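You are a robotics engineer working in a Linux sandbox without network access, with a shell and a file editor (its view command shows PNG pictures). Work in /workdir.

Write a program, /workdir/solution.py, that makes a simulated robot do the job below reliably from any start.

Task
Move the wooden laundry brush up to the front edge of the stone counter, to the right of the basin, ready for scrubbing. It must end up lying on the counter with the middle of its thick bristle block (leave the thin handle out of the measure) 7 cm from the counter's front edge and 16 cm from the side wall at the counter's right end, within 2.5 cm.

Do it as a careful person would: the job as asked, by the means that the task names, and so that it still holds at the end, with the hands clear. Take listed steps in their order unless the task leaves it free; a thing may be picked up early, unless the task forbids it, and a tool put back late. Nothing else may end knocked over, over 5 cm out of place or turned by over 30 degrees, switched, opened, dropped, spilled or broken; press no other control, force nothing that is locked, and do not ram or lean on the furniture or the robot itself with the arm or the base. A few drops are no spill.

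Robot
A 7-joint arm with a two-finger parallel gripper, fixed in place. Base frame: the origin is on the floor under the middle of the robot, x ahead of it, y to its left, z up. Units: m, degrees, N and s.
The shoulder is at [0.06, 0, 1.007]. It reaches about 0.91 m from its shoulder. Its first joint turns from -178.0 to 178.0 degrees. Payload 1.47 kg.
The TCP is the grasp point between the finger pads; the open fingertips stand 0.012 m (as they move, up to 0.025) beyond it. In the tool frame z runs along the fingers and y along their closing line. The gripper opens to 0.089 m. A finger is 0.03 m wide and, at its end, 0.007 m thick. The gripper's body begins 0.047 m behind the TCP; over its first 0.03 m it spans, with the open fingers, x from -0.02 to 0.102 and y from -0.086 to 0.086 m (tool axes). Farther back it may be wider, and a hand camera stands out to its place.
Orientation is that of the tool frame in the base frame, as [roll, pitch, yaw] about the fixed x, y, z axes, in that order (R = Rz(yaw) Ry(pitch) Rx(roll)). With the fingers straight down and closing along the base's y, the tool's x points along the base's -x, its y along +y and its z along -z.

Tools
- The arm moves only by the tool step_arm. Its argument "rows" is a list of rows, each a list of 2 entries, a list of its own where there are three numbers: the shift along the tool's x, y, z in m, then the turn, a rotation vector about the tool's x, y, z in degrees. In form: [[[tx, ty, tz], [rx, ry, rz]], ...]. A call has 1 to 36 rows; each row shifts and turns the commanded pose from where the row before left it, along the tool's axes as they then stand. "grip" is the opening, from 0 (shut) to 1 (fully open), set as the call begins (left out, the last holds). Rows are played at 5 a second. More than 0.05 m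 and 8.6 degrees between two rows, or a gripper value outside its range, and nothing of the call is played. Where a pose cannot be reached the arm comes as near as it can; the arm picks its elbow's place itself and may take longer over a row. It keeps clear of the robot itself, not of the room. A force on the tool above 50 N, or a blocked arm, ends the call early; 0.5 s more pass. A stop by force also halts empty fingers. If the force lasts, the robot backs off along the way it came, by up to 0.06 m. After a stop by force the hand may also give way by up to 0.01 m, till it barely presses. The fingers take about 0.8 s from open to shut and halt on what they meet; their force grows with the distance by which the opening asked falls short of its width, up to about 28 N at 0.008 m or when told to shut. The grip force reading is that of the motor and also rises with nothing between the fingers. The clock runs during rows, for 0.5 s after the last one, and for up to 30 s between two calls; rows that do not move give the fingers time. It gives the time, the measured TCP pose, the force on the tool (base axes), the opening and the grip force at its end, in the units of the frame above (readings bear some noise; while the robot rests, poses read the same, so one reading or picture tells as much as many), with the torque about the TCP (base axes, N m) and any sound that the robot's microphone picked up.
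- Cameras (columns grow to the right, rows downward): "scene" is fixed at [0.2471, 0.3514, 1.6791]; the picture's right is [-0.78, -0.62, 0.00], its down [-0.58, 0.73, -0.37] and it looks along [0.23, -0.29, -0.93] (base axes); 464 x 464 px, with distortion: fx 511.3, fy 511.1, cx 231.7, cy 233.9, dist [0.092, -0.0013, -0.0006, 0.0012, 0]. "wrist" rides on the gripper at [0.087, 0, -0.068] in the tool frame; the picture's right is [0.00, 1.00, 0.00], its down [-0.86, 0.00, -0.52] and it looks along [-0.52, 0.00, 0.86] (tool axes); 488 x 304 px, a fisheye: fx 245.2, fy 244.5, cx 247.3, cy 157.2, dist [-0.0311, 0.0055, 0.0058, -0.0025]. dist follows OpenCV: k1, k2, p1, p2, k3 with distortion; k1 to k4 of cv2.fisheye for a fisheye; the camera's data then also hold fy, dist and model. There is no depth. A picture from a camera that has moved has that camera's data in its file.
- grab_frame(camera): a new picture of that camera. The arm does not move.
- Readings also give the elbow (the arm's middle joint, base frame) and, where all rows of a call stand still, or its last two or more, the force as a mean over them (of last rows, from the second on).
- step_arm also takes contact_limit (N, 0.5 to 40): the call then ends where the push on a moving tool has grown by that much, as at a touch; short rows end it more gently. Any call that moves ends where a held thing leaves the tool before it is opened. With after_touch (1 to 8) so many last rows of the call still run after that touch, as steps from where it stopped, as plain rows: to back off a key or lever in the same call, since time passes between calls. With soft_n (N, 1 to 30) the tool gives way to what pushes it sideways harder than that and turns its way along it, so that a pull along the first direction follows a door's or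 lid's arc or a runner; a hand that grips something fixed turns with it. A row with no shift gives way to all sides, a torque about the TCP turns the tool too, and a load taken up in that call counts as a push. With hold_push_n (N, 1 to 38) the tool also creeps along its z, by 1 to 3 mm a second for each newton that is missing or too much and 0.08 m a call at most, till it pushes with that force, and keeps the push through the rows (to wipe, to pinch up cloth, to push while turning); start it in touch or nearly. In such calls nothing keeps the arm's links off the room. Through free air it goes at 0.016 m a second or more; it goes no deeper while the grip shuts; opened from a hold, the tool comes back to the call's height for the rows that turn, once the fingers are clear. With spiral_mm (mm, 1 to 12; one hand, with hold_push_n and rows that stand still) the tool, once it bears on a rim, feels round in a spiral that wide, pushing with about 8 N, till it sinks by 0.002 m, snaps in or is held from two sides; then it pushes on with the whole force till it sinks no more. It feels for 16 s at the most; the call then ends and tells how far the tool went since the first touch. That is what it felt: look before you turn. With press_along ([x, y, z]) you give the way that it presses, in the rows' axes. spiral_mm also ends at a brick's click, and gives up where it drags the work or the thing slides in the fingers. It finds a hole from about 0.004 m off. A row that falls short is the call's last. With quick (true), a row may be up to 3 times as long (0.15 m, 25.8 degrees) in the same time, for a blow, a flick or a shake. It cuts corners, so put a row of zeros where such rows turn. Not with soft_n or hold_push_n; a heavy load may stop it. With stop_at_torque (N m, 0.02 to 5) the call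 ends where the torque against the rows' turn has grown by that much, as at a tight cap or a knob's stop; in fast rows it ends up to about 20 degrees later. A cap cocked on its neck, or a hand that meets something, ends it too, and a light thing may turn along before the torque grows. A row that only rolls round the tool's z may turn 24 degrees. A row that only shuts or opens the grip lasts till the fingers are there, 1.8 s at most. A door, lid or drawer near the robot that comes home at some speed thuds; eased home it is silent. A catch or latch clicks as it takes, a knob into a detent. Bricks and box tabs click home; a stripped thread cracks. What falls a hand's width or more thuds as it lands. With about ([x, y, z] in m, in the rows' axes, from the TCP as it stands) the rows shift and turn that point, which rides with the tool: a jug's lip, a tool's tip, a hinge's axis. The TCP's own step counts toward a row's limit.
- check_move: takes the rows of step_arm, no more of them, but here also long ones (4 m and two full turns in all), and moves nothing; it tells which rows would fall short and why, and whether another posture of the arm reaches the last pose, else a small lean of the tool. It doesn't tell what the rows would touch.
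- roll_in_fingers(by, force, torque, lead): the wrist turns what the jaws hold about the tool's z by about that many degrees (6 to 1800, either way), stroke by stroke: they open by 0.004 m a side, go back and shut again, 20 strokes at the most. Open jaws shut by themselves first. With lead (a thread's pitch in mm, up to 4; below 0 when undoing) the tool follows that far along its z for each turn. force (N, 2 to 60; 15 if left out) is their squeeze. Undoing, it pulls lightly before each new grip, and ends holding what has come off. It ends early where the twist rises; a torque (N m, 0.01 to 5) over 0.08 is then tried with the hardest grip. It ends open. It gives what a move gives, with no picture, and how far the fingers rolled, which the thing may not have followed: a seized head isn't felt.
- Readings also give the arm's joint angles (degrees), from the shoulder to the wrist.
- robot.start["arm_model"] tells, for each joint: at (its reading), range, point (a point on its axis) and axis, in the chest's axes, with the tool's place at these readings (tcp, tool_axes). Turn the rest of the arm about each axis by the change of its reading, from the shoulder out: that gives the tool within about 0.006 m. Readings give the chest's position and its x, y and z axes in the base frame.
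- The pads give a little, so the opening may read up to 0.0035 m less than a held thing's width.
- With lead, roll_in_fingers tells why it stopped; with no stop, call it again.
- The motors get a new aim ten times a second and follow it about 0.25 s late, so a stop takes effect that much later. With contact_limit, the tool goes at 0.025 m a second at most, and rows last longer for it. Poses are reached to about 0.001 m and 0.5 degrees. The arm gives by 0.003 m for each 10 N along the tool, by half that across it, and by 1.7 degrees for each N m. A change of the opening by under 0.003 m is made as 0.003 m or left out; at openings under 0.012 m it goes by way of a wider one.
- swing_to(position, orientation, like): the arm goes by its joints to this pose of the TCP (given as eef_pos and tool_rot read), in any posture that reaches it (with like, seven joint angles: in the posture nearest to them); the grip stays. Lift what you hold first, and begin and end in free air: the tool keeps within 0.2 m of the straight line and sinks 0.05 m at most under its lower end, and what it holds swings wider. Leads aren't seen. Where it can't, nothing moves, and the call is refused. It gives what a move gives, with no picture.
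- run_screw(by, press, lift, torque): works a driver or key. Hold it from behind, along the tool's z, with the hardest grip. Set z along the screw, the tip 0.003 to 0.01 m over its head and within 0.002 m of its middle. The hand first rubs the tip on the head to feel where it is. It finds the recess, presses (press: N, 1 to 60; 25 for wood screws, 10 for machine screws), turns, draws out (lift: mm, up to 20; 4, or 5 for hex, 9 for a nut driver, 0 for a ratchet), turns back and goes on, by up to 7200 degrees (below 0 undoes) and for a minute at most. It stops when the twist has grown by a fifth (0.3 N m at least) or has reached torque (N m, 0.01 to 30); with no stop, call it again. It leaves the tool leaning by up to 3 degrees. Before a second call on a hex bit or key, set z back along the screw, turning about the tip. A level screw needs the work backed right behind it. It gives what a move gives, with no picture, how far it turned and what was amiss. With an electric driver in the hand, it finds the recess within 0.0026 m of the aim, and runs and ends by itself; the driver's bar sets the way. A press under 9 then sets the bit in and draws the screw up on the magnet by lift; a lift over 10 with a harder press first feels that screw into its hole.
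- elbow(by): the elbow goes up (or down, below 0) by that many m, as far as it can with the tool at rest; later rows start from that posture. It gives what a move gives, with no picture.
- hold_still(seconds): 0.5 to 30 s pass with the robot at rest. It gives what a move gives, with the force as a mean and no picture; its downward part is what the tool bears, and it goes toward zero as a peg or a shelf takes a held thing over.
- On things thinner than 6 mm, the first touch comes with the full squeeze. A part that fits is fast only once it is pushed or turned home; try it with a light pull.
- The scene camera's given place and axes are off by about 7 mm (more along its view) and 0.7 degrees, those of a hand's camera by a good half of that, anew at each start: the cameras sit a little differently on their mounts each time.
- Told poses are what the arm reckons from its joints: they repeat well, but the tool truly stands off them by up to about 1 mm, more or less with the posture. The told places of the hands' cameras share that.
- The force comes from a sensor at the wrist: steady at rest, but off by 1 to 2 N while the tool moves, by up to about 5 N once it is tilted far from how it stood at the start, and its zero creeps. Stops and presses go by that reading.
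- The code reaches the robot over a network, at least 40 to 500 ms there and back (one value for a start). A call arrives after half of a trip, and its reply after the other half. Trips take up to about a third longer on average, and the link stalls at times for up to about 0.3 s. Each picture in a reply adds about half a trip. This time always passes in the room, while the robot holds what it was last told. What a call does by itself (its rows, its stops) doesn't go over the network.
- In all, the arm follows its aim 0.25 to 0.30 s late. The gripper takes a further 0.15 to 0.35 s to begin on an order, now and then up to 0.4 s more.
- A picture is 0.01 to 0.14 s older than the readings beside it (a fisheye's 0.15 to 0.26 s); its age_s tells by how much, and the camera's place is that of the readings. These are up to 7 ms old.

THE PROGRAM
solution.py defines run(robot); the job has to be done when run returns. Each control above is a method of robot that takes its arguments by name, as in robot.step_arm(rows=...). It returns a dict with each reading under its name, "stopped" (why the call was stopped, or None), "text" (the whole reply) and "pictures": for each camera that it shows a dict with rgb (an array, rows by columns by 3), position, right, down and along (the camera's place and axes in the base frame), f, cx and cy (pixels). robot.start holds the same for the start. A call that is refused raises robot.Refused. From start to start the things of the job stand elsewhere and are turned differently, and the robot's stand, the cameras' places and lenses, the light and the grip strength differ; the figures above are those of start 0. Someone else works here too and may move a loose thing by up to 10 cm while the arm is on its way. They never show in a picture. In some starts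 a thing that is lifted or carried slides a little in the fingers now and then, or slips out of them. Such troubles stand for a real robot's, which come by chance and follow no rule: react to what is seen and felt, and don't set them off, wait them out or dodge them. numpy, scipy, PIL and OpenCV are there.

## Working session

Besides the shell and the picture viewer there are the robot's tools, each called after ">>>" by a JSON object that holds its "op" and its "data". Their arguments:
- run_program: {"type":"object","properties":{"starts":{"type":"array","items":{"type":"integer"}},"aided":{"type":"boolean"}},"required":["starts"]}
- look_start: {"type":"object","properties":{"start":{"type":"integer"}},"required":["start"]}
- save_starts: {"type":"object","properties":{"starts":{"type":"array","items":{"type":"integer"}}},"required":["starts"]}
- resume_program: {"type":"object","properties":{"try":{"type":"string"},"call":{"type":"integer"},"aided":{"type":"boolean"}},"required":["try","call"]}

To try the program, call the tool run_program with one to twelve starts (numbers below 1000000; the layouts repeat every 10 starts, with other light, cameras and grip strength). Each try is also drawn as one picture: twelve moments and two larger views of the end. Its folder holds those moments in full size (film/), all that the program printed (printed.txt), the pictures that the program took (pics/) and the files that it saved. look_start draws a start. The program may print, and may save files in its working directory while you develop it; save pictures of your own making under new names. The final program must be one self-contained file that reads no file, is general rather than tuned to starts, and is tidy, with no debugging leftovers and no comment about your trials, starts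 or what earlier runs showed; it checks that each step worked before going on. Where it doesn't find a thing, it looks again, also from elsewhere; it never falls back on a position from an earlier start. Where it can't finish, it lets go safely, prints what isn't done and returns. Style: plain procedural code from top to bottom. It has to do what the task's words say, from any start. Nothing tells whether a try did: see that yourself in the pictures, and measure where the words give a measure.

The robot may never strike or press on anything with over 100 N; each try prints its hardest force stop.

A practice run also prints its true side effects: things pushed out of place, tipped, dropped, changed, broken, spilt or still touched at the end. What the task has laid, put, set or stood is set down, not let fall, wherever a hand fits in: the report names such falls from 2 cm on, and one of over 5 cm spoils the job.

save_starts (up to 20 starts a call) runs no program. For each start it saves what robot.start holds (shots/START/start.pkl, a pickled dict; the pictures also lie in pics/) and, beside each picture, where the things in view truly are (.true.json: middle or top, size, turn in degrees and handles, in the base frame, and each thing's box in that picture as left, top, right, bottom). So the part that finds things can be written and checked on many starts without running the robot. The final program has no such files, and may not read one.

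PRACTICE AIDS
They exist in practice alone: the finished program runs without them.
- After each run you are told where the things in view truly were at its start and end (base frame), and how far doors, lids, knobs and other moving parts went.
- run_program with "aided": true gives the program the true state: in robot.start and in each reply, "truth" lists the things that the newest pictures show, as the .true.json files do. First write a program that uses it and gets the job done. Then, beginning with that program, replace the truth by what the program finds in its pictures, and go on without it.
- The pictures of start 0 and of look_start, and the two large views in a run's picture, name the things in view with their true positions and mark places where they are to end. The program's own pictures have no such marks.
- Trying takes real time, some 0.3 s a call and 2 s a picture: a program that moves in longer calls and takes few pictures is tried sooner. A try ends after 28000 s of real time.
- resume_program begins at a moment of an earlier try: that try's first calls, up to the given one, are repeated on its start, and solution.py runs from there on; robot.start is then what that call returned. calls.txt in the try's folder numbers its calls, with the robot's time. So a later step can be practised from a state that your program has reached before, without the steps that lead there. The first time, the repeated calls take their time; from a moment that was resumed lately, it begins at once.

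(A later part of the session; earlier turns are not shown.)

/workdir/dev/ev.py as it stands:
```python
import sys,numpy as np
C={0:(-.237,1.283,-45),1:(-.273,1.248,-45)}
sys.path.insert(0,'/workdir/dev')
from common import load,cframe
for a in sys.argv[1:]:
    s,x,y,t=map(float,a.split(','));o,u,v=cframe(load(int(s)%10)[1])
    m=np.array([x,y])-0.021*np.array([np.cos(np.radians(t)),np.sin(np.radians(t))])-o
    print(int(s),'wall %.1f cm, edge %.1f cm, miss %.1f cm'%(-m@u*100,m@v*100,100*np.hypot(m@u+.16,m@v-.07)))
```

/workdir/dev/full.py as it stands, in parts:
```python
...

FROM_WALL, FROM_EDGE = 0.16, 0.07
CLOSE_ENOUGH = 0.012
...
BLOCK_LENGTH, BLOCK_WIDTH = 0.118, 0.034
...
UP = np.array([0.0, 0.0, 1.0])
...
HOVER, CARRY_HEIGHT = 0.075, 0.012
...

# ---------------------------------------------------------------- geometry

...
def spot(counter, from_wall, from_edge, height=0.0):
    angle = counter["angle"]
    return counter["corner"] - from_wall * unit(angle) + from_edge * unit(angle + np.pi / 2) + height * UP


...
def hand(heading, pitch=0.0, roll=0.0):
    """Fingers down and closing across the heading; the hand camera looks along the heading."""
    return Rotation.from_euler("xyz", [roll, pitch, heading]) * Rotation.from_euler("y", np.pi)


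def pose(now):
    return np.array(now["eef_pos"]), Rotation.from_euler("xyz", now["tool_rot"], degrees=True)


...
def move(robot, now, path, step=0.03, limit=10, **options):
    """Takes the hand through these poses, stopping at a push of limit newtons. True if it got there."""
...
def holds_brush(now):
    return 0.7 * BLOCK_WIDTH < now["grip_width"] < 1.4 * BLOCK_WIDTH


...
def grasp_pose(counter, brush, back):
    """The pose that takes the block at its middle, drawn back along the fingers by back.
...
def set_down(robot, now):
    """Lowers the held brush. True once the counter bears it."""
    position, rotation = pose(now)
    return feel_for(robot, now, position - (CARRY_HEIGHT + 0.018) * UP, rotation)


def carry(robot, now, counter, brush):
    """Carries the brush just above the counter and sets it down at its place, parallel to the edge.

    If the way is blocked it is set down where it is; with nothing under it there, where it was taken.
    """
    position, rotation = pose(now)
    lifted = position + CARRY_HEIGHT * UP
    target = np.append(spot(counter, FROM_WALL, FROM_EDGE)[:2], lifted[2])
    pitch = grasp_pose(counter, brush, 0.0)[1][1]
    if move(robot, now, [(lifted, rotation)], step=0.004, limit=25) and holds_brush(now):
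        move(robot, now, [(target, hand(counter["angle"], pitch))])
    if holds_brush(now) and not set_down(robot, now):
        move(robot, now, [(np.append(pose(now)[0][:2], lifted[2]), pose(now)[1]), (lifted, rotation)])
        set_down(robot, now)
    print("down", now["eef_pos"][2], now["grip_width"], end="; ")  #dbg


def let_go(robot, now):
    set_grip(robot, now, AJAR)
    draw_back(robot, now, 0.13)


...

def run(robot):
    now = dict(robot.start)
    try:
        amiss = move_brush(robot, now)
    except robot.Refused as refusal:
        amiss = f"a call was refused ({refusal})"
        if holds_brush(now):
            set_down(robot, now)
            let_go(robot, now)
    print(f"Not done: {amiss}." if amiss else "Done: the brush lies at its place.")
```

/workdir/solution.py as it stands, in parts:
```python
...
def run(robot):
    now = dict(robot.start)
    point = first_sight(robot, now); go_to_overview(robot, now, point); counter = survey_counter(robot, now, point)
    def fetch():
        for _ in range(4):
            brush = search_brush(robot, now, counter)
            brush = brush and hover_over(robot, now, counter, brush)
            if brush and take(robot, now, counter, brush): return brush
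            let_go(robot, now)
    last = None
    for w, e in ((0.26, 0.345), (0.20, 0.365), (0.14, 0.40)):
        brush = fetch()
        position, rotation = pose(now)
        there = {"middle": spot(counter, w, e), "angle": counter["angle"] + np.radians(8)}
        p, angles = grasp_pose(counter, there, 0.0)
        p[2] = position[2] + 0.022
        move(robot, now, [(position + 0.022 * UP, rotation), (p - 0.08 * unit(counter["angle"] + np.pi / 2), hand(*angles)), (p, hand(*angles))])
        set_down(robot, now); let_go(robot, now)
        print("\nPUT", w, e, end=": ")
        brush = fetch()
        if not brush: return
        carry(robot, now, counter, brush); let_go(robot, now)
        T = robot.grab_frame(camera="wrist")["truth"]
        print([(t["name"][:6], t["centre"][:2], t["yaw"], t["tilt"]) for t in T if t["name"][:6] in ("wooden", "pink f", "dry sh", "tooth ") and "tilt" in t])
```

```bash
cd /workdir && python3 - <<'E'
s=open('dev/full.py').read()
old=s[s.index('def carry('):s.index('def let_go(')]
new='''def carry(robot, now, counter, brush):
    """Carries the brush just above the counter and sets it down at its place, parallel to the edge.

    If the way is blocked it is set down where it is; with nothing under it there, where it was taken.
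    """
    position, rotation = pose(now)
    lifted = position + CARRY_HEIGHT * UP
    if move(robot, now, [(lifted, rotation)], step=0.004, limit=25) and holds_brush(now):
        # A block that has rolled flat against the pads is upright again once the hand is;
        # one that is pinched across its corners reads wider, and is upright as long as the hand leans.
        _, pitch, roll = grasp_pose(counter, brush, 0.0)[1]
        upright = hand(counter["angle"], pitch, roll if now["grip_width"] > BLOCK_WIDTH + 0.0015 else 0.0)
        target = spot(counter, FROM_WALL, FROM_EDGE) + upright.apply([0, 0, -0.018])
        move(robot, now, [(np.append(target[:2], lifted[2]), upright)])
    if holds_brush(now) and not set_down(robot, now):
        move(robot, now, [(np.append(pose(now)[0][:2], lifted[2]), pose(now)[1]), (lifted, rotation)])
        set_down(robot, now)
    print("down", now["eef_pos"][2], now["grip_width"], end="; ")  #dbg


'''
s=s.replace(old,new)
open('dev/full.py','w').write(s)
h=open('solution.py').read()
h=h[h.rindex('\n\ndef run(robot):'):]
h=h.replace("((0.26, 0.345), (0.20, 0.365), (0.14, 0.40))","((0.26, 0.312), (0.20, 0.335), (0.14, 0.40))")
open('dev/harness.py','w').write(h)
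open('solution.py','w').write(s+h)
E
tail -30 solution.py
```

```text
        if holds_brush(now):
            set_down(robot, now)
            let_go(robot, now)
    print(f"Not done: {amiss}." if amiss else "Done: the brush lies at its place.")


def run(robot):
    now = dict(robot.start)
    point = first_sight(robot, now); go_to_overview(robot, now, point); counter = survey_counter(robot, now, point)
    def fetch():
        for _ in range(4):
            brush = search_brush(robot, now, counter)
            brush = brush and hover_over(robot, now, counter, brush)
            if brush and take(robot, now, counter, brush): return brush
            let_go(robot, now)
    last = None
    for w, e in ((0.26, 0.312), (0.20, 0.335), (0.14, 0.40)):
        brush = fetch()
        position, rotation = pose(now)
        there = {"middle": spot(counter, w, e), "angle": counter["angle"] + np.radians(8)}
        p, angles = grasp_pose(counter, there, 0.0)
        p[2] = position[2] + 0.022
        move(robot, now, [(position + 0.022 * UP, rotation), (p - 0.08 * unit(counter["angle"] + np.pi / 2), hand(*angles)), (p, hand(*angles))])
        set_down(robot, now); let_go(robot, now)
        print("\nPUT", w, e, end=": ")
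        brush = fetch()
        if not brush: return
        carry(robot, now, counter, brush); let_go(robot, now)
        T = robot.grab_frame(camera="wrist")["truth"]
        print([(t["name"][:6], t["centre"][:2], t["yaw"], t["tilt"]) for t in T if t["name"][:6] in ("wooden", "pink f", "dry sh", "tooth ") and "tilt" in t])
```

>>> {"op": "run_program", "data": {"starts": [126,9,118], "aided": true}}

```text
start 126: the program ran to its end; ended at 281 s after 92 calls; force stops 0; side effects: none; picture: runs/015_start126/film.png
truly, at the start (base frame, m): wooden laundry brush middle [0.292, 0.571, 0.852], turned 10.0 degrees; stone counter middle [-1.025, 0.64, 0.837], turned 0.0 degrees; pink face wash bottle lid middle [0.204, 0.672, 0.955], turned to 118.0 degrees (shut 0.0, open 150.0); pink face wash bottle middle [0.184, 0.655, 0.888], turned -50.0 degrees; comb middle [0.305, 0.668, 1.199], turned 105.0 degrees; big detergent jug middle [-0.159, 0.323, 0.952], turned -7.0 degrees; toothbrush middle [0.269, 0.702, 0.929], turned -2.0 degrees; tooth glass middle [0.165, 0.712, 0.883], turned 0.0 degrees; basin tap lever middle [-0.069, 0.685, 0.941], turned to -0.0 degrees (shut 0.0, open 28.0); dosing cap middle [0.046, 0.697, 0.864], turned 0.0 degrees; tooth glass middle [0.248, 0.708, 0.883], turned 0.0 degrees; striped scarf middle [-0.03, 0.513, 0.742], its own corners [[-0.098, 0.548, 0.731], [-0.098, 0.523, 0.748], [-0.103, 0.523, 0.701], [-0.103, 0.52, 0.696]], 7% lying open; small wash bowl middle [-0.028, 0.505, 0.747], turned 0.0 degrees; dry shampoo can middle [0.377, 0.708, 0.96], turned 110.0 degrees
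truly, at the end (base frame, m): wooden laundry brush middle [0.312, 0.309, 0.852], turned 0.0 degrees; stone counter middle [-1.025, 0.64, 0.837], turned 0.0 degrees; big detergent jug middle [-0.159, 0.323, 0.952], turned -7.0 degrees; pink face wash bottle middle [0.184, 0.655, 0.888], turned -50.0 degrees; pink face wash bottle lid middle [0.204, 0.672, 0.955], turned to 118.0 degrees (shut 0.0, open 150.0)
truly, parts that move: pink face wash bottle lid turns from 0 (shut) to 150 (open) degrees: 118 at the start, 118 to 118 on the way, 118 at the end; basin tap lever turns from 0 (shut) to 28 (open) degrees: -0 at the start, -0 to -0 on the way, -0 at the end
fit [0.4446 0.2375 0.834 ] -0.7 0.74 0.41
see 0.189 0.324 10 m0.86; see 0.181 0.328 9 m0.93; touch 0.8627; around 0.002 m0.88; shut 0.0367 [0.0, 0.1, 0.3]; 
PUT 0.26 0.312: see 0.263 0.314 7 m0.94; see 0.259 0.314 7 m0.93; touch 0.859; around 0.002 m0.89; shut 0.0355 [0.0, 0.2, -0.1]; down 0.8655 0.034; [('wooden', [0.311, 0.31], -1.0, 0), ('pink f', [0.184, 0.655], -50.0, 0), ('dry sh', [0.377, 0.708], 110.0, 0), ('tooth ', [0.248, 0.708], 0.0, 0), ('tooth ', [0.165, 0.712], 0.0, 0)]
see 0.162 0.071 0 m0.92; see 0.161 0.071 -1 m0.93; touch 0.8552; around 0.001 m0.79; shut 0.0335 [0.1, 0.1, -0.2]; 
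PUT 0.2 0.335: see 0.202 0.340 7 m0.94; see 0.201 0.339 7 m0.94; touch 0.8658; around 0.001 m0.89; shut 0.038 [-0.3, 0.0, -0.2]; down 0.8706 0.038; [('wooden', [0.312, 0.308], 0.0, 0), ('pink f', [0.184, 0.655], -50.0, 0)]
see 0.160 0.069 0 m0.94; see 0.161 0.070 0 m0.93; touch 0.8553; around 0.003 m0.83; shut 0.0335 [0.1, 0.0, -0.2]; 
PUT 0.14 0.4: see 0.139 0.405 9 m0.94; see 0.140 0.404 9 m0.92; touch 0.8695; around 0.003 m0.89; shut 0.0393 [-0.5, -0.4, 2.4]; down 0.8737 0.0393; [('wooden', [0.312, 0.309], 0.0, 0), ('pink f', [0.184, 0.655], -50.0, 0)]

start 9: the program ran to its end; ended at 306 s after 93 calls; force stops 0; side effects: none; picture: runs/015_start9/film.png
truly, at the start (base frame, m): wooden laundry brush middle [0.539, -0.241, 0.852], turned -80.0 degrees; stone counter middle [0.64, 1.025, 0.837], turned -90.0 degrees; detergent jug cap middle [0.327, 0.188, 1.076], turned -97.0 degrees; big detergent jug middle [0.323, 0.159, 0.952], turned -97.0 degrees; pink face wash bottle lid middle [0.672, -0.191, 0.955], turned to 118.0 degrees (shut 0.0, open 150.0); pink face wash bottle middle [0.655, -0.171, 0.888], turned -140.0 degrees; basin tap lever middle [0.685, 0.069, 0.941], turned to -0.0 degrees (shut 0.0, open 28.0); striped scarf middle [0.513, 0.03, 0.742], its own corners [[0.548, 0.098, 0.731], [0.523, 0.098, 0.748], [0.523, 0.103, 0.701], [0.521, 0.103, 0.696]], 7% lying open; silicone face scrubber middle [0.365, -0.438, 1.309], turned 180.0 degrees; small wash bowl middle [0.505, 0.028, 0.747], turned -90.0 degrees; dosing cap middle [0.697, -0.033, 0.864], turned -90.0 degrees; toothbrush middle [0.702, -0.256, 0.929], turned -92.0 degrees; tooth glass middle [0.712, -0.152, 0.883], turned -90.0 degrees; spare key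 middle [0.475, -0.438, 1.291], turned 180.0 degrees; tooth glass middle [0.708, -0.235, 0.883], turned -90.0 degrees
truly, at the end (base frame, m): wooden laundry brush middle [0.308, -0.303, 0.852], turned -88.0 degrees; stone counter middle [0.64, 1.025, 0.837], turned -90.0 degrees; silicone face scrubber middle [0.365, -0.438, 1.309], turned 180.0 degrees; spare key middle [0.475, -0.438, 1.291], turned 180.0 degrees; big detergent jug middle [0.323, 0.159, 0.952], turned -97.0 degrees; pink face wash bottle lid middle [0.672, -0.191, 0.955], turned to 118.0 degrees (shut 0.0, open 150.0); pink face wash bottle middle [0.655, -0.171, 0.888], turned -140.0 degrees
truly, parts that move: pink face wash bottle lid turns from 0 (shut) to 150 (open) degrees: 118 at the start, 118 to 118 on the way, 118 at the end; basin tap lever turns from 0 (shut) to 28 (open) degrees: -0 at the start, -0 to -0 on the way, -0 at the end; dry shampoo nozzle slides from 0 (shut) to 4 (open) mm: -0 at the start, -0 to -0 on the way, -0 at the end
fit [ 0.2372 -0.4492  0.83  ] -89.9 0.79 0.39
see 0.222 0.296 9 m0.92; see 0.222 0.296 9 m0.94; touch 0.8546; around 0.003 m0.91; shut 0.0335 [-0.1, -0.1, 0.2]; 
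PUT 0.26 0.312: see 0.260 0.311 8 m0.95; see 0.259 0.312 7 m0.94; touch 0.8577; around 0.002 m0.93; shut 0.0335 [0.3, -0.3, 0.1]; down 0.8645 0.0335; [('wooden', [0.307, -0.304], -90.0, 0), ('pink f', [0.655, -0.171], -140.0, 0), ('dry sh', [0.708, -0.364], 20.0, 0), ('tooth ', [0.708, -0.235], -90.0, 0)]
see 0.161 0.068 0 m0.93; see 0.160 0.067 0 m0.94; touch 0.8546; around 0.000 m0.90; shut 0.0335 [0.3, -0.1, 0.2]; 
PUT 0.2 0.335: see 0.202 0.339 7 m0.94; see 0.201 0.339 8 m0.94; touch 0.8651; around 0.002 m0.90; shut 0.038 [0.3, -0.4, 0.4]; down 0.8705 0.038; [('wooden', [0.306, -0.304], -89.0, 0), ('pink f', [0.655, -0.171], -140.0, 0)]
see 0.161 0.067 0 m0.94; see 0.160 0.066 0 m0.94; touch 0.8547; around 0.001 m0.90; shut 0.0335 [0.2, 0.2, 0.4]; 
PUT 0.14 0.4: see 0.139 0.407 8 m0.94; see 0.140 0.407 9 m0.93; touch 0.869; around 0.003 m0.90; shut 0.0393 [1.4, -0.2, 3.1]; down 0.8742 0.0393; [('wooden', [0.308, -0.303], -88.0, 0), ('pink f', [0.655, -0.171], -140.0, 0)]

start 118: the program ran to its end; ended at 292 s after 92 calls; force stops 0; side effects: none; picture: runs/015_start118/film.png
truly, at the start (base frame, m): wooden laundry brush middle [0.341, 0.566, 0.852], turned 10.0 degrees; stone counter middle [-1.025, 0.64, 0.837], turned 0.0 degrees; pink face wash bottle lid middle [0.148, 0.672, 0.955], turned to 118.0 degrees (shut 0.0, open 150.0); comb middle [0.305, 0.668, 1.199], turned 105.0 degrees; pink face wash bottle middle [0.128, 0.655, 0.888], turned -50.0 degrees; dry shampoo nozzle middle [0.321, 0.708, 1.094], slid to -0.0 (shut 0.0, open 0.004); toothbrush middle [0.213, 0.702, 0.929], turned -2.0 degrees; basin tap lever middle [-0.069, 0.685, 0.941], turned to -0.0 degrees (shut 0.0, open 28.0); tooth glass middle [0.109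, 0.712, 0.883], turned 0.0 degrees; dry shampoo can middle [0.321, 0.708, 0.96], turned 110.0 degrees; tooth glass middle [0.192, 0.708, 0.883], turned 0.0 degrees; big detergent jug middle [-0.159, 0.323, 0.952], turned -7.0 degrees; spare key middle [0.438, 0.475, 1.291], turned -90.0 degrees; dosing cap middle [-0.01, 0.697, 0.864], turned 0.0 degrees; striped scarf middle [-0.03, 0.513, 0.742], its own corners [[-0.098, 0.548, 0.731], [-0.098, 0.523, 0.748], [-0.103, 0.523, 0.701], [-0.103, 0.52, 0.696]], 7% lying open; small wash bowl middle [-0.028, 0.505, 0.747], turned 0.0 degrees
truly, at the end (base frame, m): wooden laundry brush middle [0.301, 0.308, 0.852], turned 2.0 degrees; stone counter middle [-1.025, 0.64, 0.837], turned 0.0 degrees; spare key middle [0.438, 0.475, 1.291], turned -90.0 degrees; big detergent jug middle [-0.159, 0.323, 0.952], turned -7.0 degrees; pink face wash bottle lid middle [0.148, 0.672, 0.955], turned to 118.0 degrees (shut 0.0, open 150.0); pink face wash bottle middle [0.128, 0.655, 0.888], turned -50.0 degrees
truly, parts that move: pink face wash bottle lid turns from 0 (shut) to 150 (open) degrees: 118 at the start, 118 to 118 on the way, 118 at the end; dry shampoo nozzle slides from 0 (shut) to 4 (open) mm: -0 at the start, -0 to -0 on the way, -0 at the end; basin tap lever turns from 0 (shut) to 28 (open) degrees: -0 at the start, -0 to -0 on the way, -0 at the end
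fit [0.4477 0.2374 0.83  ] -0.1 0.76 0.44
see 0.132 0.321 11 m0.80; see 0.120 0.325 10 m0.93; touch 0.8619; around 0.001 m0.90; shut 0.0367 [0.0, 0.0, 2.2]; 
PUT 0.26 0.312: see 0.262 0.311 8 m0.94; see 0.259 0.313 7 m0.94; touch 0.8587; around 0.004 m0.92; shut 0.0336 [0.2, 0.0, 0.1]; down 0.8658 0.0336; [('wooden', [0.302, 0.308], 0.0, 0), ('pink f', [0.128, 0.655], -50.0, 0), ('dry sh', [0.321, 0.708], 110.0, 0), ('tooth ', [0.192, 0.708], 0.0, 0)]
see 0.162 0.068 0 m0.93; see 0.160 0.069 0 m0.94; touch 0.8551; around 0.003 m0.91; shut 0.0336 [0.2, 0.1, 0.2]; 
PUT 0.2 0.335: see 0.200 0.339 8 m0.94; see 0.200 0.340 8 m0.95; touch 0.866; around 0.002 m0.91; shut 0.0379 [-0.5, -0.4, 0.1]; down 0.8708 0.0379; [('wooden', [0.304, 0.306], 1.0, 0), ('pink f', [0.128, 0.655], -50.0, 0), ('dry sh', [0.321, 0.708], 110.0, 0)]
see 0.160 0.068 1 m0.94; see 0.160 0.067 0 m0.94; touch 0.855; around 0.001 m0.91; shut 0.0336 [0.0, -0.1, 0.5]; 
PUT 0.14 0.4: see 0.142 0.406 9 m0.95; see 0.140 0.407 9 m0.94; touch 0.8693; around 0.002 m0.91; shut 0.0389 [-0.1, -0.2, 2.1]; down 0.874 0.0389; [('wooden', [0.301, 0.308], 2.0, 0), ('pink f', [0.128, 0.655], -50.0, 0)]
```

```bash
cd /workdir && grep -n '#dbg' dev/full.py && sed -n '/^def carry/,/^def let_go/p' dev/full.py && python3 dev/ev.py 126,0.312,0.309,0 9,0.308,-0.303,-88 118,0.301,0.308,2
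```

```text
212:    global ALL; ALL = sorted(fits, key=lambda fit: -fit["match"])  #dbg
295:            if step > 0.003: print("stop", np.round(stance(now), 2), now["stopped"][:90])  #dbg
297:    if np.linalg.norm(pose(now)[0] - position) > 0.006: print("short", np.round(stance(now), 2), now["joint angles"])  #dbg
397:        if not is_clear(counter): print("rough", np.round(counter["corner"], 3), round(np.degrees(counter["angle"]), 1), round(counter["edge"], 2), round(counter["wall"], 2))  #dbg
404:        print("fit", np.round(counter["corner"], 4), round(np.degrees(counter["angle"]), 1), round(counter["edge"], 2), round(counter["wall"], 2))  #dbg
413:    print("see %.3f %.3f %d m%.2f" % (*distances(counter, brush["middle"]), np.degrees(wrap(brush["angle"] - counter["angle"])), brush["match"]) if brush else "unseen", end="; ")  #dbg
467:    print("touch", now["eef_pos"][2], end="; ")  #dbg
472:    print("around %.3f m%.2f" % (np.linalg.norm(seen["middle"] - brush["middle"]), seen["match"]), end="; ")  #dbg
476:    print("shut", now["grip_width"], now["ft_force"], end="; ")  #dbg
503:    print("down", now["eef_pos"][2], now["grip_width"], end="; ")  #dbg
def carry(robot, now, counter, brush):
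    """Carries the brush just above the counter and sets it down at its place, parallel to the edge.

    If the way is blocked it is set down where it is; with nothing under it there, where it was taken.
    """
    position, rotation = pose(now)
    lifted = position + CARRY_HEIGHT * UP
    if move(robot, now, [(lifted, rotation)], step=0.004, limit=25) and holds_brush(now):
        # A block that has rolled flat against the pads is upright again once the hand is;
        # one that is pinched across its corners reads wider, and is upright as long as the hand leans.
        _, pitch, roll = grasp_pose(counter, brush, 0.0)[1]
        upright = hand(counter["angle"], pitch, roll if now["grip_width"] > BLOCK_WIDTH + 0.0015 else 0.0)
        target = spot(counter, FROM_WALL, FROM_EDGE) + upright.apply([0, 0, -0.018])
        move(robot, now, [(np.append(target[:2], lifted[2]), upright)])
    if holds_brush(now) and not set_down(robot, now):
        move(robot, now, [(np.append(pose(now)[0][:2], lifted[2]), pose(now)[1]), (lifted, rotation)])
        set_down(robot, now)
    print("down", now["eef_pos"][2], now["grip_width"], end="; ")  #dbg


def let_go(robot, now):
126 wall 15.9 cm, edge 6.9 cm, miss 0.1 cm
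9 wall 16.8 cm, edge 6.7 cm, miss 0.8 cm
118 wall 17.0 cm, edge 6.7 cm, miss 1.0 cm
```

```bash
cd /workdir && python3 - <<'E'
s=open('dev/full.py').read()
old=s[s.index('FROM_WALL, FROM_EDGE = '):s.index('# ---------------------------------------------------------------- geometry')]
new='''# The job.
FROM_WALL, FROM_EDGE = 0.16, 0.07
CLOSE_ENOUGH = 0.012
ATTEMPTS = 8

# The brush and the counter.
BLOCK_LENGTH, BLOCK_WIDTH = 0.118, 0.034
HANDLE_LENGTH, HANDLE_WIDTH = 0.042, 0.018
WOOD_LOW, WOOD_HIGH = 0.017, 0.030          # heights of the wood's lower and upper face over the counter
USUAL_HEIGHT, USUAL_UPSTAND = 0.85, 0.05    # first guesses; both are measured before the brush is touched
FREE_DEPTH = 0.30                           # this far in from the edge there is room for an upright hand

# The robot.
UP = np.array([0.0, 0.0, 1.0])
SHOULDER = np.array([0.06, 0.0, 0.0])       # the point of the floor under it
STILL = [[0, 0, 0], [0, 0, 0]]
OPEN, AJAR, SHUT = 1.0, 0.73, 0.0
HOVER, CARRY_HEIGHT = 0.075, 0.012
MOST_LEAN = np.radians(24)                  # of the hand, at the back of the counter
TUCKED = 0.29                               # reach at which the hand passes the end of the side wall
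LOW = USUAL_HEIGHT + 0.23                   # height for swinging in from the wall's side
HIGH = USUAL_HEIGHT + 0.295                 # height for swinging in over the things by the basin
TWIST = np.radians(145)                     # keeps the last joint clear of its stops


'''
s=s.replace(old,new)
s=s.replace('''        upright = hand(counter["angle"], pitch, roll if now["grip_width"] > BLOCK_WIDTH + 0.0015 else 0.0)
        target = spot(counter, FROM_WALL, FROM_EDGE) + upright.apply([0, 0, -0.018])
        move(robot, now, [(np.append(target[:2], lifted[2]), upright)])
''','''        turned = hand(counter["angle"], pitch, roll if now["grip_width"] > BLOCK_WIDTH + 0.0015 else 0.0)
        target = spot(counter, FROM_WALL, FROM_EDGE) + turned.apply([0, 0, -0.018])
        move(robot, now, [(np.append(target[:2], lifted[2]), turned)])
''')
open('dev/full.py','w').write(s)
open('solution.py','w').write(''.join(l for l in s.splitlines(True) if '#dbg' not in l))
E
python3 -m pyflakes solution.py 2>&1 | head; python3 - <<'E'
import ast,re
s=open('/workdir/solution.py').read()
t=ast.parse(s)
names=[n.name for n in t.body if isinstance(n,ast.FunctionDef)]+[x.id for n in t.body if isinstance(n,ast.Assign) for x in ast.walk(n.targets[0]) if isinstance(x,ast.Name)]
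print([n for n in names if len(re.findall(r'\b'+n+r'\b',s))<2])
print(max(map(len,s.splitlines())), len(s.splitlines()), re.findall(r'print\(.*|open\(|truth',s))
E
```

```text
python3.13: No module named pyflakes
['run']
117 544 ['print(f"Not done: {amiss}." if amiss else "Done: the brush lies at its place.")']
```

>>> {"op": "run_program", "data": {"starts": [200,201,202,203,204,205,206,207,208,209]}}

```text
start 200: the program ran to its end; ended at 94 s after 34 calls; force stops 0; side effects: none; picture: runs/016_start200/film.png
truly, at the start (base frame, m): wooden laundry brush middle [0.57, 0.275, 0.852], turned -35.0 degrees; stone counter middle [-0.237, 1.283, 0.837], turned -45.0 degrees; silicone face scrubber middle [0.603, 0.055, 1.309], turned -135.0 degrees; sliding bathroom door middle [0.797, -0.047, 1.034], slid to 0.658 (shut 0.0, open 0.658)
truly, at the end (base frame, m): wooden laundry brush middle [0.472, 0.109, 0.852], turned -45.0 degrees; stone counter middle [-0.237, 1.283, 0.837], turned -45.0 degrees; silicone face scrubber middle [0.603, 0.055, 1.309], turned -135.0 degrees; pink face wash bottle middle [0.583, 0.485, 0.888], turned -95.0 degrees; dry shampoo can middle [0.757, 0.386, 0.96], turned 65.0 degrees; toothbrush middle [0.677, 0.458, 0.929], turned -47.0 degrees; big detergent jug middle [0.151, 0.447, 0.952], turned -52.0 degrees; tooth glass middle [0.666, 0.477, 0.883], turned -45.0 degrees; striped scarf middle [0.376, 0.49, 0.742], its own corners [[0.353, 0.563, 0.731], [0.335, 0.546, 0.748], [0.332, 0.549, 0.701], [0.331, 0.547, 0.696]], 7% lying open; small wash bowl middle [0.372, 0.483, 0.747], turned -45.0 degrees
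truly, parts that move: sliding bathroom door slides from 0 (shut) to 658 (open) mm: 658 at the start, 658 to 658 on the way, 658 at the end; pink face wash bottle lid turns from 0 (shut) to 150 (open) degrees: 118 at the start, 118 to 118 on the way, 118 at the end; dry shampoo nozzle slides from 0 (shut) to 4 (open) mm: -0 at the start, -0 to -0 on the way, -0 at the end; basin tap lever turns from 0 (shut) to 28 (open) degrees: -0 at the start, -0 to -0 on the way, -0 at the end
Done: the brush lies at its place.

start 201: the program ran to its end; ended at 91 s after 31 calls; force stops 0; side effects: none; picture: runs/016_start201/film.png
truly, at the start (base frame, m): wooden laundry brush middle [0.609, 0.275, 0.852], turned -35.0 degrees; stone counter middle [-0.273, 1.248, 0.837], turned -45.0 degrees; silicone face scrubber middle [0.568, 0.019, 1.309], turned -135.0 degrees; tissue middle [0.49, 0.005, 1.344], its own corners [[0.538, 0.048, 1.294], [0.443, -0.039, 1.294], [0.448, -0.038, 1.393], [0.532, 0.048, 1.394]], 7% lying open; spare key middle [0.646, 0.097, 1.291], turned -135.0 degrees; comb middle [0.688, 0.328, 1.199], turned 60.0 degrees; pink face wash bottle lid middle [0.583, 0.438, 0.955], turned to 118.0 degrees (shut 0.0, open 150.0); big detergent jug middle [0.116, 0.412, 0.952], turned -52.0 degrees; hanging tissue pack middle [0.494, 0.002, 1.568], turned -135.0 degrees
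truly, at the end (base frame, m): wooden laundry brush middle [0.434, 0.069, 0.852], turned -45.0 degrees; stone counter middle [-0.273, 1.248, 0.837], turned -45.0 degrees; silicone face scrubber middle [0.568, 0.019, 1.309], turned -135.0 degrees; tissue middle [0.49, 0.005, 1.344], its own corners [[0.538, 0.048, 1.294], [0.443, -0.039, 1.294], [0.448, -0.038, 1.393], [0.532, 0.048, 1.394]], 7% lying open; spare key middle [0.646, 0.097, 1.291], turned -135.0 degrees; big detergent jug middle [0.116, 0.412, 0.952], turned -52.0 degrees; pink face wash bottle middle [0.556, 0.441, 0.888], turned -95.0 degrees; dry shampoo can middle [0.73, 0.342, 0.96], turned 65.0 degrees; toothbrush middle [0.65, 0.414, 0.929], turned -47.0 degrees; comb middle [0.688, 0.328, 1.199], turned 60.0 degrees
truly, parts that move: pink face wash bottle lid turns from 0 (shut) to 150 (open) degrees: 118 at the start, 118 to 118 on the way, 118 at the end; basin tap lever turns from 0 (shut) to 28 (open) degrees: -0 at the start, -0 to -0 on the way, -0 at the end
Done: the brush lies at its place.

start 202: the program ran to its end; ended at 101 s after 37 calls; force stops 0; side effects: none; picture: runs/016_start202/film.png
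truly, at the start (base frame, m): wooden laundry brush middle [0.678, 0.155, 0.852], turned -35.0 degrees; stone counter middle [-0.167, 1.213, 0.837], turned -45.0 degrees; detergent jug cap middle [0.204, 0.4, 1.076], turned -52.0 degrees; big detergent jug middle [0.222, 0.377, 0.952], turned -52.0 degrees; basin tap lever middle [0.542, 0.569, 0.941], turned to -0.0 degrees (shut 0.0, open 28.0); pink face wash bottle lid middle [0.681, 0.411, 0.955], turned to 118.0 degrees (shut 0.0, open 150.0); pink face wash bottle middle [0.655, 0.413, 0.888], turned -95.0 degrees; striped scarf middle [0.447, 0.42, 0.742], its own corners [[0.424, 0.493, 0.731], [0.406, 0.475, 0.748], [0.403, 0.478, 0.701], [0.401, 0.476, 0.696]], 7% lying open; small wash bowl middle [0.443, 0.412, 0.747], turned -45.0 degrees; dosing cap middle [0.587, 0.54, 0.864], turned -45.0 degrees; tooth glass middle [0.681, 0.467, 0.883], turned -45.0 degrees; toothbrush middle [0.748, 0.387, 0.929], turned -47.0 degrees
truly, at the end (base frame, m): wooden laundry brush middle [0.543, 0.042, 0.852], turned -45.0 degrees; stone counter middle [-0.167, 1.213, 0.837], turned -45.0 degrees; tissue middle [0.596, -0.03, 1.344], its own corners [[0.644, 0.013, 1.294], [0.549, -0.074, 1.294], [0.554, -0.073, 1.393], [0.638, 0.013, 1.394]], 7% lying open; pink face wash bottle lid middle [0.681, 0.411, 0.955], turned to 118.0 degrees (shut 0.0, open 150.0); pink face wash bottle middle [0.655, 0.413, 0.888], turned -95.0 degrees; dry shampoo can middle [0.829, 0.314, 0.96], turned 65.0 degrees; toothbrush middle [0.748, 0.387, 0.929], turned -47.0 degrees; big detergent jug middle [0.222, 0.377, 0.952], turned -52.0 degrees; tooth glass middle [0.737, 0.405, 0.883], turned -45.0 degrees
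truly, parts that move: basin tap lever turns from 0 (shut) to 28 (open) degrees: -0 at the start, -0 to -0 on the way, -0 at the end; pink face wash bottle lid turns from 0 (shut) to 150 (open) degrees: 118 at the start, 118 to 118 on the way, 118 at the end
Done: the brush lies at its place.

start 203: the program ran to its end; ended at 106 s after 40 calls; force stops 0; side effects: none; picture: runs/016_start203/film.png
truly, at the start (base frame, m): wooden laundry brush middle [0.633, 0.139, 0.852], turned -35.0 degrees; stone counter middle [-0.202, 1.177, 0.837], turned -45.0 degrees; tissue middle [0.561, -0.066, 1.344], its own corners [[0.609, -0.023, 1.294], [0.514, -0.109, 1.294], [0.519, -0.108, 1.393], [0.603, -0.023, 1.394]], 7% lying open; silicone face scrubber middle [0.639, -0.051, 1.309], turned -135.0 degrees
truly, at the end (base frame, m): wooden laundry brush middle [0.509, 0.002, 0.852], turned -45.0 degrees; stone counter middle [-0.202, 1.177, 0.837], turned -45.0 degrees; silicone face scrubber middle [0.639, -0.051, 1.309], turned -135.0 degrees; tissue middle [0.561, -0.066, 1.344], its own corners [[0.609, -0.023, 1.294], [0.514, -0.109, 1.294], [0.519, -0.108, 1.393], [0.603, -0.023, 1.394]], 7% lying open; pink face wash bottle lid middle [0.693, 0.328, 0.955], turned to 118.0 degrees (shut 0.0, open 150.0); pink face wash bottle middle [0.667, 0.33, 0.888], turned -95.0 degrees; toothbrush middle [0.76, 0.304, 0.929], turned -47.0 degrees; dry shampoo can middle [0.84, 0.232, 0.96], turned 65.0 degrees; tooth glass middle [0.749, 0.323, 0.883], turned -45.0 degrees; big detergent jug middle [0.187, 0.341, 0.952], turned -52.0 degrees
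truly, parts that move: pink face wash bottle lid turns from 0 (shut) to 150 (open) degrees: 118 at the start, 118 to 118 on the way, 118 at the end; basin tap lever turns from 0 (shut) to 28 (open) degrees: -0 at the start, -0 to -0 on the way, -0 at the end; dry shampoo nozzle slides from 0 (shut) to 4 (open) mm: -0 at the start, -0 to -0 on the way, -0 at the end
Done: the brush lies at its place.

start 204: the program ran to its end; ended at 89 s after 33 calls; force stops 0; side effects: none; picture: runs/016_start204/film.png
truly, at the start (base frame, m): wooden laundry brush middle [0.688, 0.216, 0.852], turned -35.0 degrees; stone counter middle [-0.202, 1.248, 0.837], turned -45.0 degrees; silicone face scrubber middle [0.639, 0.019, 1.309], turned -135.0 degrees; tissue middle [0.561, 0.005, 1.344], its own corners [[0.609, 0.048, 1.294], [0.514, -0.039, 1.294], [0.519, -0.038, 1.393], [0.603, 0.048, 1.394]], 7% lying open; spare key middle [0.716, 0.097, 1.291], turned -135.0 degrees; comb middle [0.759, 0.328, 1.199], turned 60.0 degrees
truly, at the end (base frame, m): wooden laundry brush middle [0.506, 0.074, 0.852], turned -45.0 degrees; stone counter middle [-0.202, 1.248, 0.837], turned -45.0 degrees; silicone face scrubber middle [0.639, 0.019, 1.309], turned -135.0 degrees; tissue middle [0.561, 0.005, 1.344], its own corners [[0.609, 0.048, 1.294], [0.514, -0.039, 1.294], [0.519, -0.038, 1.393], [0.603, 0.048, 1.394]], 7% lying open; spare key middle [0.716, 0.097, 1.291], turned -135.0 degrees; pink face wash bottle middle [0.662, 0.406, 0.888], turned -95.0 degrees; toothbrush middle [0.755, 0.379, 0.929], turned -47.0 degrees; dry shampoo can middle [0.836, 0.307, 0.96], turned 65.0 degrees; comb middle [0.759, 0.328, 1.199], turned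 60.0 degrees; tooth glass middle [0.744, 0.398, 0.883], turned -45.0 degrees; big detergent jug middle [0.187, 0.412, 0.952], turned -52.0 degrees
truly, parts that move: pink face wash bottle lid turns from 0 (shut) to 150 (open) degrees: 118 at the start, 118 to 118 on the way, 118 at the end; basin tap lever turns from 0 (shut) to 28 (open) degrees: -0 at the start, -0 to -0 on the way, -0 at the end; dry shampoo nozzle slides from 0 (shut) to 4 (open) mm: -0 at the start, -0 to -0 on the way, -0 at the end
Done: the brush lies at its place.

start 205: the program ran to its end; ended at 74 s after 27 calls; force stops 0; side effects: none; picture: runs/016_start205/film.png
truly, at the start (base frame, m): wooden laundry brush middle [0.583, 0.185, 0.852], turned -35.0 degrees; stone counter middle [-0.237, 1.213, 0.837], turned -45.0 degrees; pink face wash bottle lid middle [0.656, 0.365, 0.955], turned to 118.0 degrees (shut 0.0, open 150.0); pink face wash bottle middle [0.629, 0.368, 0.888], turned -95.0 degrees; big detergent jug middle [0.152, 0.377, 0.952], turned -52.0 degrees; detergent jug cap middle [0.134, 0.4, 1.076], turned -52.0 degrees; toothbrush middle [0.722, 0.342, 0.929], turned -47.0 degrees; tooth glass middle [0.656, 0.421, 0.883], turned -45.0 degrees; tooth glass middle [0.711, 0.361, 0.883], turned -45.0 degrees; dry shampoo can middle [0.803, 0.269, 0.96], turned 65.0 degrees; dosing cap middle [0.561, 0.495, 0.864], turned -45.0 degrees; basin tap lever middle [0.471, 0.569, 0.941], turned to -0.0 degrees (shut 0.0, open 28.0); striped scarf middle [0.377, 0.42, 0.742], its own corners [[0.353, 0.492, 0.731], [0.336, 0.475, 0.748], [0.332, 0.478, 0.701], [0.331, 0.476, 0.696]], 7% lying open; small wash bowl middle [0.373, 0.412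, 0.747], turned -45.0 degrees
truly, at the end (base frame, m): wooden laundry brush middle [0.469, 0.036, 0.852], turned -46.0 degrees; stone counter middle [-0.237, 1.213, 0.837], turned -45.0 degrees; pink face wash bottle lid middle [0.656, 0.365, 0.955], turned to 118.0 degrees (shut 0.0, open 150.0); pink face wash bottle middle [0.629, 0.368, 0.888], turned -95.0 degrees; toothbrush middle [0.722, 0.342, 0.929], turned -47.0 degrees; dry shampoo can middle [0.803, 0.269, 0.96], turned 65.0 degrees; tooth glass middle [0.711, 0.361, 0.883], turned -45.0 degrees; big detergent jug middle [0.152, 0.377, 0.952], turned -52.0 degrees; tooth glass middle [0.656, 0.421, 0.883], turned -45.0 degrees
truly, parts that move: pink face wash bottle lid turns from 0 (shut) to 150 (open) degrees: 118 at the start, 118 to 118 on the way, 118 at the end; basin tap lever turns from 0 (shut) to 28 (open) degrees: -0 at the start, -0 to -0 on the way, -0 at the end; dry shampoo nozzle slides from 0 (shut) to 4 (open) mm: -0 at the start, -0 to -0 on the way, -0 at the end
Done: the brush lies at its place.

start 206: the program ran to its end; ended at 83 s after 28 calls; force stops 0; side effects: none; picture: runs/016_start206/film.png
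truly, at the start (base frame, m): wooden laundry brush middle [0.292, 0.571, 0.852], turned 10.0 degrees; stone counter middle [-1.025, 0.64, 0.837], turned 0.0 degrees; detergent jug cap middle [-0.188, 0.327, 1.076], turned -7.0 degrees; big detergent jug middle [-0.159, 0.323, 0.952], turned -7.0 degrees; basin tap lever middle [-0.069, 0.685, 0.941], turned to -0.0 degrees (shut 0.0, open 28.0); pink face wash bottle lid middle [0.204, 0.672, 0.955], turned to 118.0 degrees (shut 0.0, open 150.0); dosing cap middle [0.046, 0.697, 0.864], turned 0.0 degrees; pink face wash bottle middle [0.184, 0.655, 0.888], turned -50.0 degrees; striped scarf middle [-0.03, 0.513, 0.742], its own corners [[-0.098, 0.548, 0.731], [-0.098, 0.523, 0.748], [-0.103, 0.523, 0.701], [-0.103, 0.52, 0.696]], 7% lying open; small wash bowl middle [-0.028, 0.505, 0.747], turned 0.0 degrees; spray can middle [-0.358, 0.372, 0.895], turned 160.0 degrees; tooth glass middle [0.165, 0.712, 0.883], turned 0.0 degrees; toothbrush middle [0.269, 0.702, 0.929], turned -2.0 degrees
truly, at the end (base frame, m): wooden laundry brush middle [0.306, 0.316, 0.852], turned 1.0 degrees; stone counter middle [-1.025, 0.64, 0.837], turned 0.0 degrees; tissue middle [0.393, 0.3, 1.344], its own corners [[0.397, 0.364, 1.294], [0.391, 0.236, 1.294], [0.394, 0.24, 1.393], [0.392, 0.36, 1.394]], 7% lying open; sliding bathroom door middle [0.646, 0.43, 1.034], slid to 0.658 (shut 0.0, open 0.658); pink face wash bottle lid middle [0.204, 0.672, 0.955], turned to 118.0 degrees (shut 0.0, open 150.0); pink face wash bottle middle [0.184, 0.655, 0.888], turned -50.0 degrees; big detergent jug middle [-0.159, 0.323, 0.952], turned -7.0 degrees; toothbrush middle [0.269, 0.702, 0.929], turned -2.0 degrees; dry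 shampoo can middle [0.377, 0.708, 0.96], turned 110.0 degrees; tooth glass middle [0.248, 0.708, 0.883], turned 0.0 degrees
truly, parts that move: basin tap lever turns from 0 (shut) to 28 (open) degrees: -0 at the start, -0 to -0 on the way, -0 at the end; pink face wash bottle lid turns from 0 (shut) to 150 (open) degrees: 118 at the start, 118 to 118 on the way, 118 at the end; dry shampoo nozzle slides from 0 (shut) to 4 (open) mm: -0 at the start, -0 to -0 on the way, -0 at the end; sliding bathroom door slides from 0 (shut) to 658 (open) mm: 658 at the start, 658 to 658 on the way, 658 at the end
Done: the brush lies at its place.

start 207: the program ran to its end; ended at 69 s after 27 calls; force stops 0; side effects: none; picture: runs/016_start207/film.png
truly, at the start (base frame, m): wooden laundry brush middle [0.548, 0.221, 0.852], turned -35.0 degrees; stone counter middle [-0.237, 1.213, 0.837], turned -45.0 degrees; big detergent jug middle [0.151, 0.377, 0.952], turned -52.0 degrees; spare key middle [0.681, 0.062, 1.291], turned -135.0 degrees; detergent jug cap middle [0.133, 0.4, 1.076], turned -52.0 degrees; comb middle [0.723, 0.292, 1.199], turned 60.0 degrees; pink face wash bottle middle [0.641, 0.356, 0.888], turned -95.0 degrees
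truly, at the end (base frame, m): wooden laundry brush middle [0.472, 0.039, 0.852], turned -46.0 degrees; stone counter middle [-0.237, 1.213, 0.837], turned -45.0 degrees; pink face wash bottle middle [0.641, 0.356, 0.888], turned -95.0 degrees; spare key middle [0.681, 0.062, 1.291], turned -135.0 degrees; toothbrush middle [0.735, 0.329, 0.929], turned -47.0 degrees; comb middle [0.723, 0.292, 1.199], turned 60.0 degrees; dry shampoo can middle [0.815, 0.257, 0.96], turned 65.0 degrees; tooth glass middle [0.724, 0.348, 0.883], turned -45.0 degrees; big detergent jug middle [0.151, 0.377, 0.952], turned -52.0 degrees; tooth glass middle [0.668, 0.41, 0.883], turned -45.0 degrees
truly, parts that move: basin tap lever turns from 0 (shut) to 28 (open) degrees: -0 at the start, -0 to -0 on the way, -0 at the end; pink face wash bottle lid turns from 0 (shut) to 150 (open) degrees: 118 at the start, 118 to 118 on the way, 118 at the end; dry shampoo nozzle slides from 0 (shut) to 4 (open) mm: -0 at the start, -0 to -0 on the way, -0 at the end
Done: the brush lies at its place.

start 208: the program ran to its end; ended at 102 s after 32 calls; force stops 0; side effects: none; picture: runs/016_start208/film.png
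truly, at the start (base frame, m): wooden laundry brush middle [0.341, 0.566, 0.852], turned 10.0 degrees; stone counter middle [-1.025, 0.64, 0.837], turned 0.0 degrees; big detergent jug middle [-0.159, 0.323, 0.952], turned -7.0 degrees; basin tap lever middle [-0.069, 0.685, 0.941], turned to -0.0 degrees (shut 0.0, open 28.0); pink face wash bottle lid middle [0.148, 0.672, 0.955], turned to 118.0 degrees (shut 0.0, open 150.0); pink face wash bottle middle [0.128, 0.655, 0.888], turned -50.0 degrees; striped scarf middle [-0.03, 0.513, 0.742], its own corners [[-0.098, 0.548, 0.731], [-0.098, 0.523, 0.748], [-0.103, 0.523, 0.701], [-0.103, 0.52, 0.696]], 7% lying open; dosing cap middle [-0.01, 0.697, 0.864], turned 0.0 degrees; small wash bowl middle [-0.028, 0.505, 0.747], turned 0.0 degrees; tooth glass middle [0.109, 0.712, 0.883], turned 0.0 degrees; toothbrush middle [0.213, 0.702, 0.929], turned -2.0 degrees; tooth glass middle [0.192, 0.708, 0.883], turned 0.0 degrees; dry shampoo can middle [0.321, 0.708, 0.96], turned 110.0 degrees
truly, at the end (base frame, m): wooden laundry brush middle [0.305, 0.312, 0.852], turned 1.0 degrees; stone counter middle [-1.025, 0.64, 0.837], turned 0.0 degrees; silicone face scrubber middle [0.438, 0.365, 1.309], turned -90.0 degrees; tissue middle [0.393, 0.3, 1.344], its own corners [[0.397, 0.364, 1.294], [0.391, 0.236, 1.294], [0.394, 0.24, 1.393], [0.392, 0.36, 1.394]], 7% lying open; spare key middle [0.438, 0.475, 1.291], turned -90.0 degrees; big detergent jug middle [-0.159, 0.323, 0.952], turned -7.0 degrees; pink face wash bottle lid middle [0.148, 0.672, 0.955], turned to 118.0 degrees (shut 0.0, open 150.0); pink face wash bottle middle [0.128, 0.655, 0.888], turned -50.0 degrees
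truly, parts that move: basin tap lever turns from 0 (shut) to 28 (open) degrees: -0 at the start, -0 to -0 on the way, -0 at the end; pink face wash bottle lid turns from 0 (shut) to 150 (open) degrees: 118 at the start, 118 to 118 on the way, 118 at the end; dry shampoo nozzle slides from 0 (shut) to 4 (open) mm: -0 at the start, -0 to -0 on the way, -0 at the end
Done: the brush lies at its place.

start 209: the program ran to its end; ended at 93 s after 31 calls; force stops 0; side effects: none; picture: runs/016_start209/film.png
truly, at the start (base frame, m): wooden laundry brush middle [0.539, -0.241, 0.852], turned -80.0 degrees; stone counter middle [0.64, 1.025, 0.837], turned -90.0 degrees; dry shampoo can middle [0.708, -0.364, 0.96], turned 20.0 degrees; pink face wash bottle lid middle [0.672, -0.191, 0.955], turned to 118.0 degrees (shut 0.0, open 150.0); toothbrush middle [0.702, -0.256, 0.929], turned -92.0 degrees; pink face wash bottle middle [0.655, -0.171, 0.888], turned -140.0 degrees; tooth glass middle [0.708, -0.235, 0.883], turned -90.0 degrees; tooth glass middle [0.712, -0.152, 0.883], turned -90.0 degrees
truly, at the end (base frame, m): wooden laundry brush middle [0.309, -0.31, 0.852], turned -91.0 degrees; stone counter middle [0.64, 1.025, 0.837], turned -90.0 degrees; pink face wash bottle lid middle [0.672, -0.191, 0.955], turned to 118.0 degrees (shut 0.0, open 150.0); pink face wash bottle middle [0.655, -0.171, 0.888], turned -140.0 degrees; toothbrush middle [0.702, -0.256, 0.929], turned -92.0 degrees; dry shampoo can middle [0.708, -0.364, 0.96], turned 20.0 degrees; tooth glass middle [0.708, -0.235, 0.883], turned -90.0 degrees; big detergent jug middle [0.323, 0.159, 0.952], turned -97.0 degrees; tooth glass middle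 [0.712, -0.152, 0.883], turned -90.0 degrees
truly, parts that move: pink face wash bottle lid turns from 0 (shut) to 150 (open) degrees: 118 at the start, 118 to 118 on the way, 118 at the end; basin tap lever turns from 0 (shut) to 28 (open) degrees: -0 at the start, -0 to -0 on the way, -0 at the end; dry shampoo nozzle slides from 0 (shut) to 4 (open) mm: -0 at the start, -0 to -0 on the way, -0 at the end
Done: the brush lies at its place.
```

```bash
cd /workdir && python3 dev/ev.py 200,0.472,0.109,-45 201,0.434,0.069,-45 202,0.543,0.042,-45 203,0.509,0.002,-45 204,0.506,0.074,-45 205,0.469,0.036,-46 206,0.306,0.316,1 207,0.472,0.039,-46 208,0.305,0.312,1 209,0.309,-0.31,-91; cut -c1-150 runs/016_start203/calls.txt; grep -il "left the tool\|leaves the tool\|slip" runs/016*/calls.txt
```

```text
200 wall 16.5 cm, edge 7.1 cm, miss 0.5 cm
201 wall 16.2 cm, edge 6.6 cm, miss 0.4 cm
202 wall 16.6 cm, edge 7.4 cm, miss 0.7 cm
203 wall 16.2 cm, edge 7.2 cm, miss 0.3 cm
204 wall 16.5 cm, edge 7.0 cm, miss 0.5 cm
205 wall 16.5 cm, edge 6.7 cm, miss 0.5 cm
206 wall 16.5 cm, edge 7.6 cm, miss 0.8 cm
207 wall 16.5 cm, edge 7.2 cm, miss 0.5 cm
208 wall 16.6 cm, edge 7.2 cm, miss 0.6 cm
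209 wall 16.1 cm, edge 6.9 cm, miss 0.1 cm
1 4.6 s step_arm
2 8.5 s step_arm
3 10.1 s elbow
4 13.4 s step_arm
5 14.7 s step_arm
6 15.7 s elbow
7 23.2 s step_arm
8 24.2 s elbow
9 26.1 s step_arm
10 28.4 s step_arm
11 29.4 s elbow
12 30.7 s step_arm
13 30.8 s grab_frame
14 37.3 s step_arm
15 37.4 s grab_frame
16 46.1 s step_arm
17 46.2 s grab_frame
18 46.6 s grab_frame
19 52.6 s step_arm
20 52.7 s grab_frame
21 55.7 s step_arm
22 61.6 s step_arm
23 63.1 s step_arm
24 63.2 s grab_frame
25 64.2 s step_arm
26 70.5 s step_arm
27 70.6 s grab_frame
28 77.2 s step_arm
29 77.4 s grab_frame
30 80.4 s step_arm
31 86.2 s step_arm
32 87.7 s step_arm
33 87.8 s grab_frame
34 89.5 s step_arm
35 91.4 s step_arm
36 96.1 s step_arm
37 98.3 s step_arm
38 99.8 s step_arm
39 106.1 s step_arm
40 106.2 s grab_frame
```

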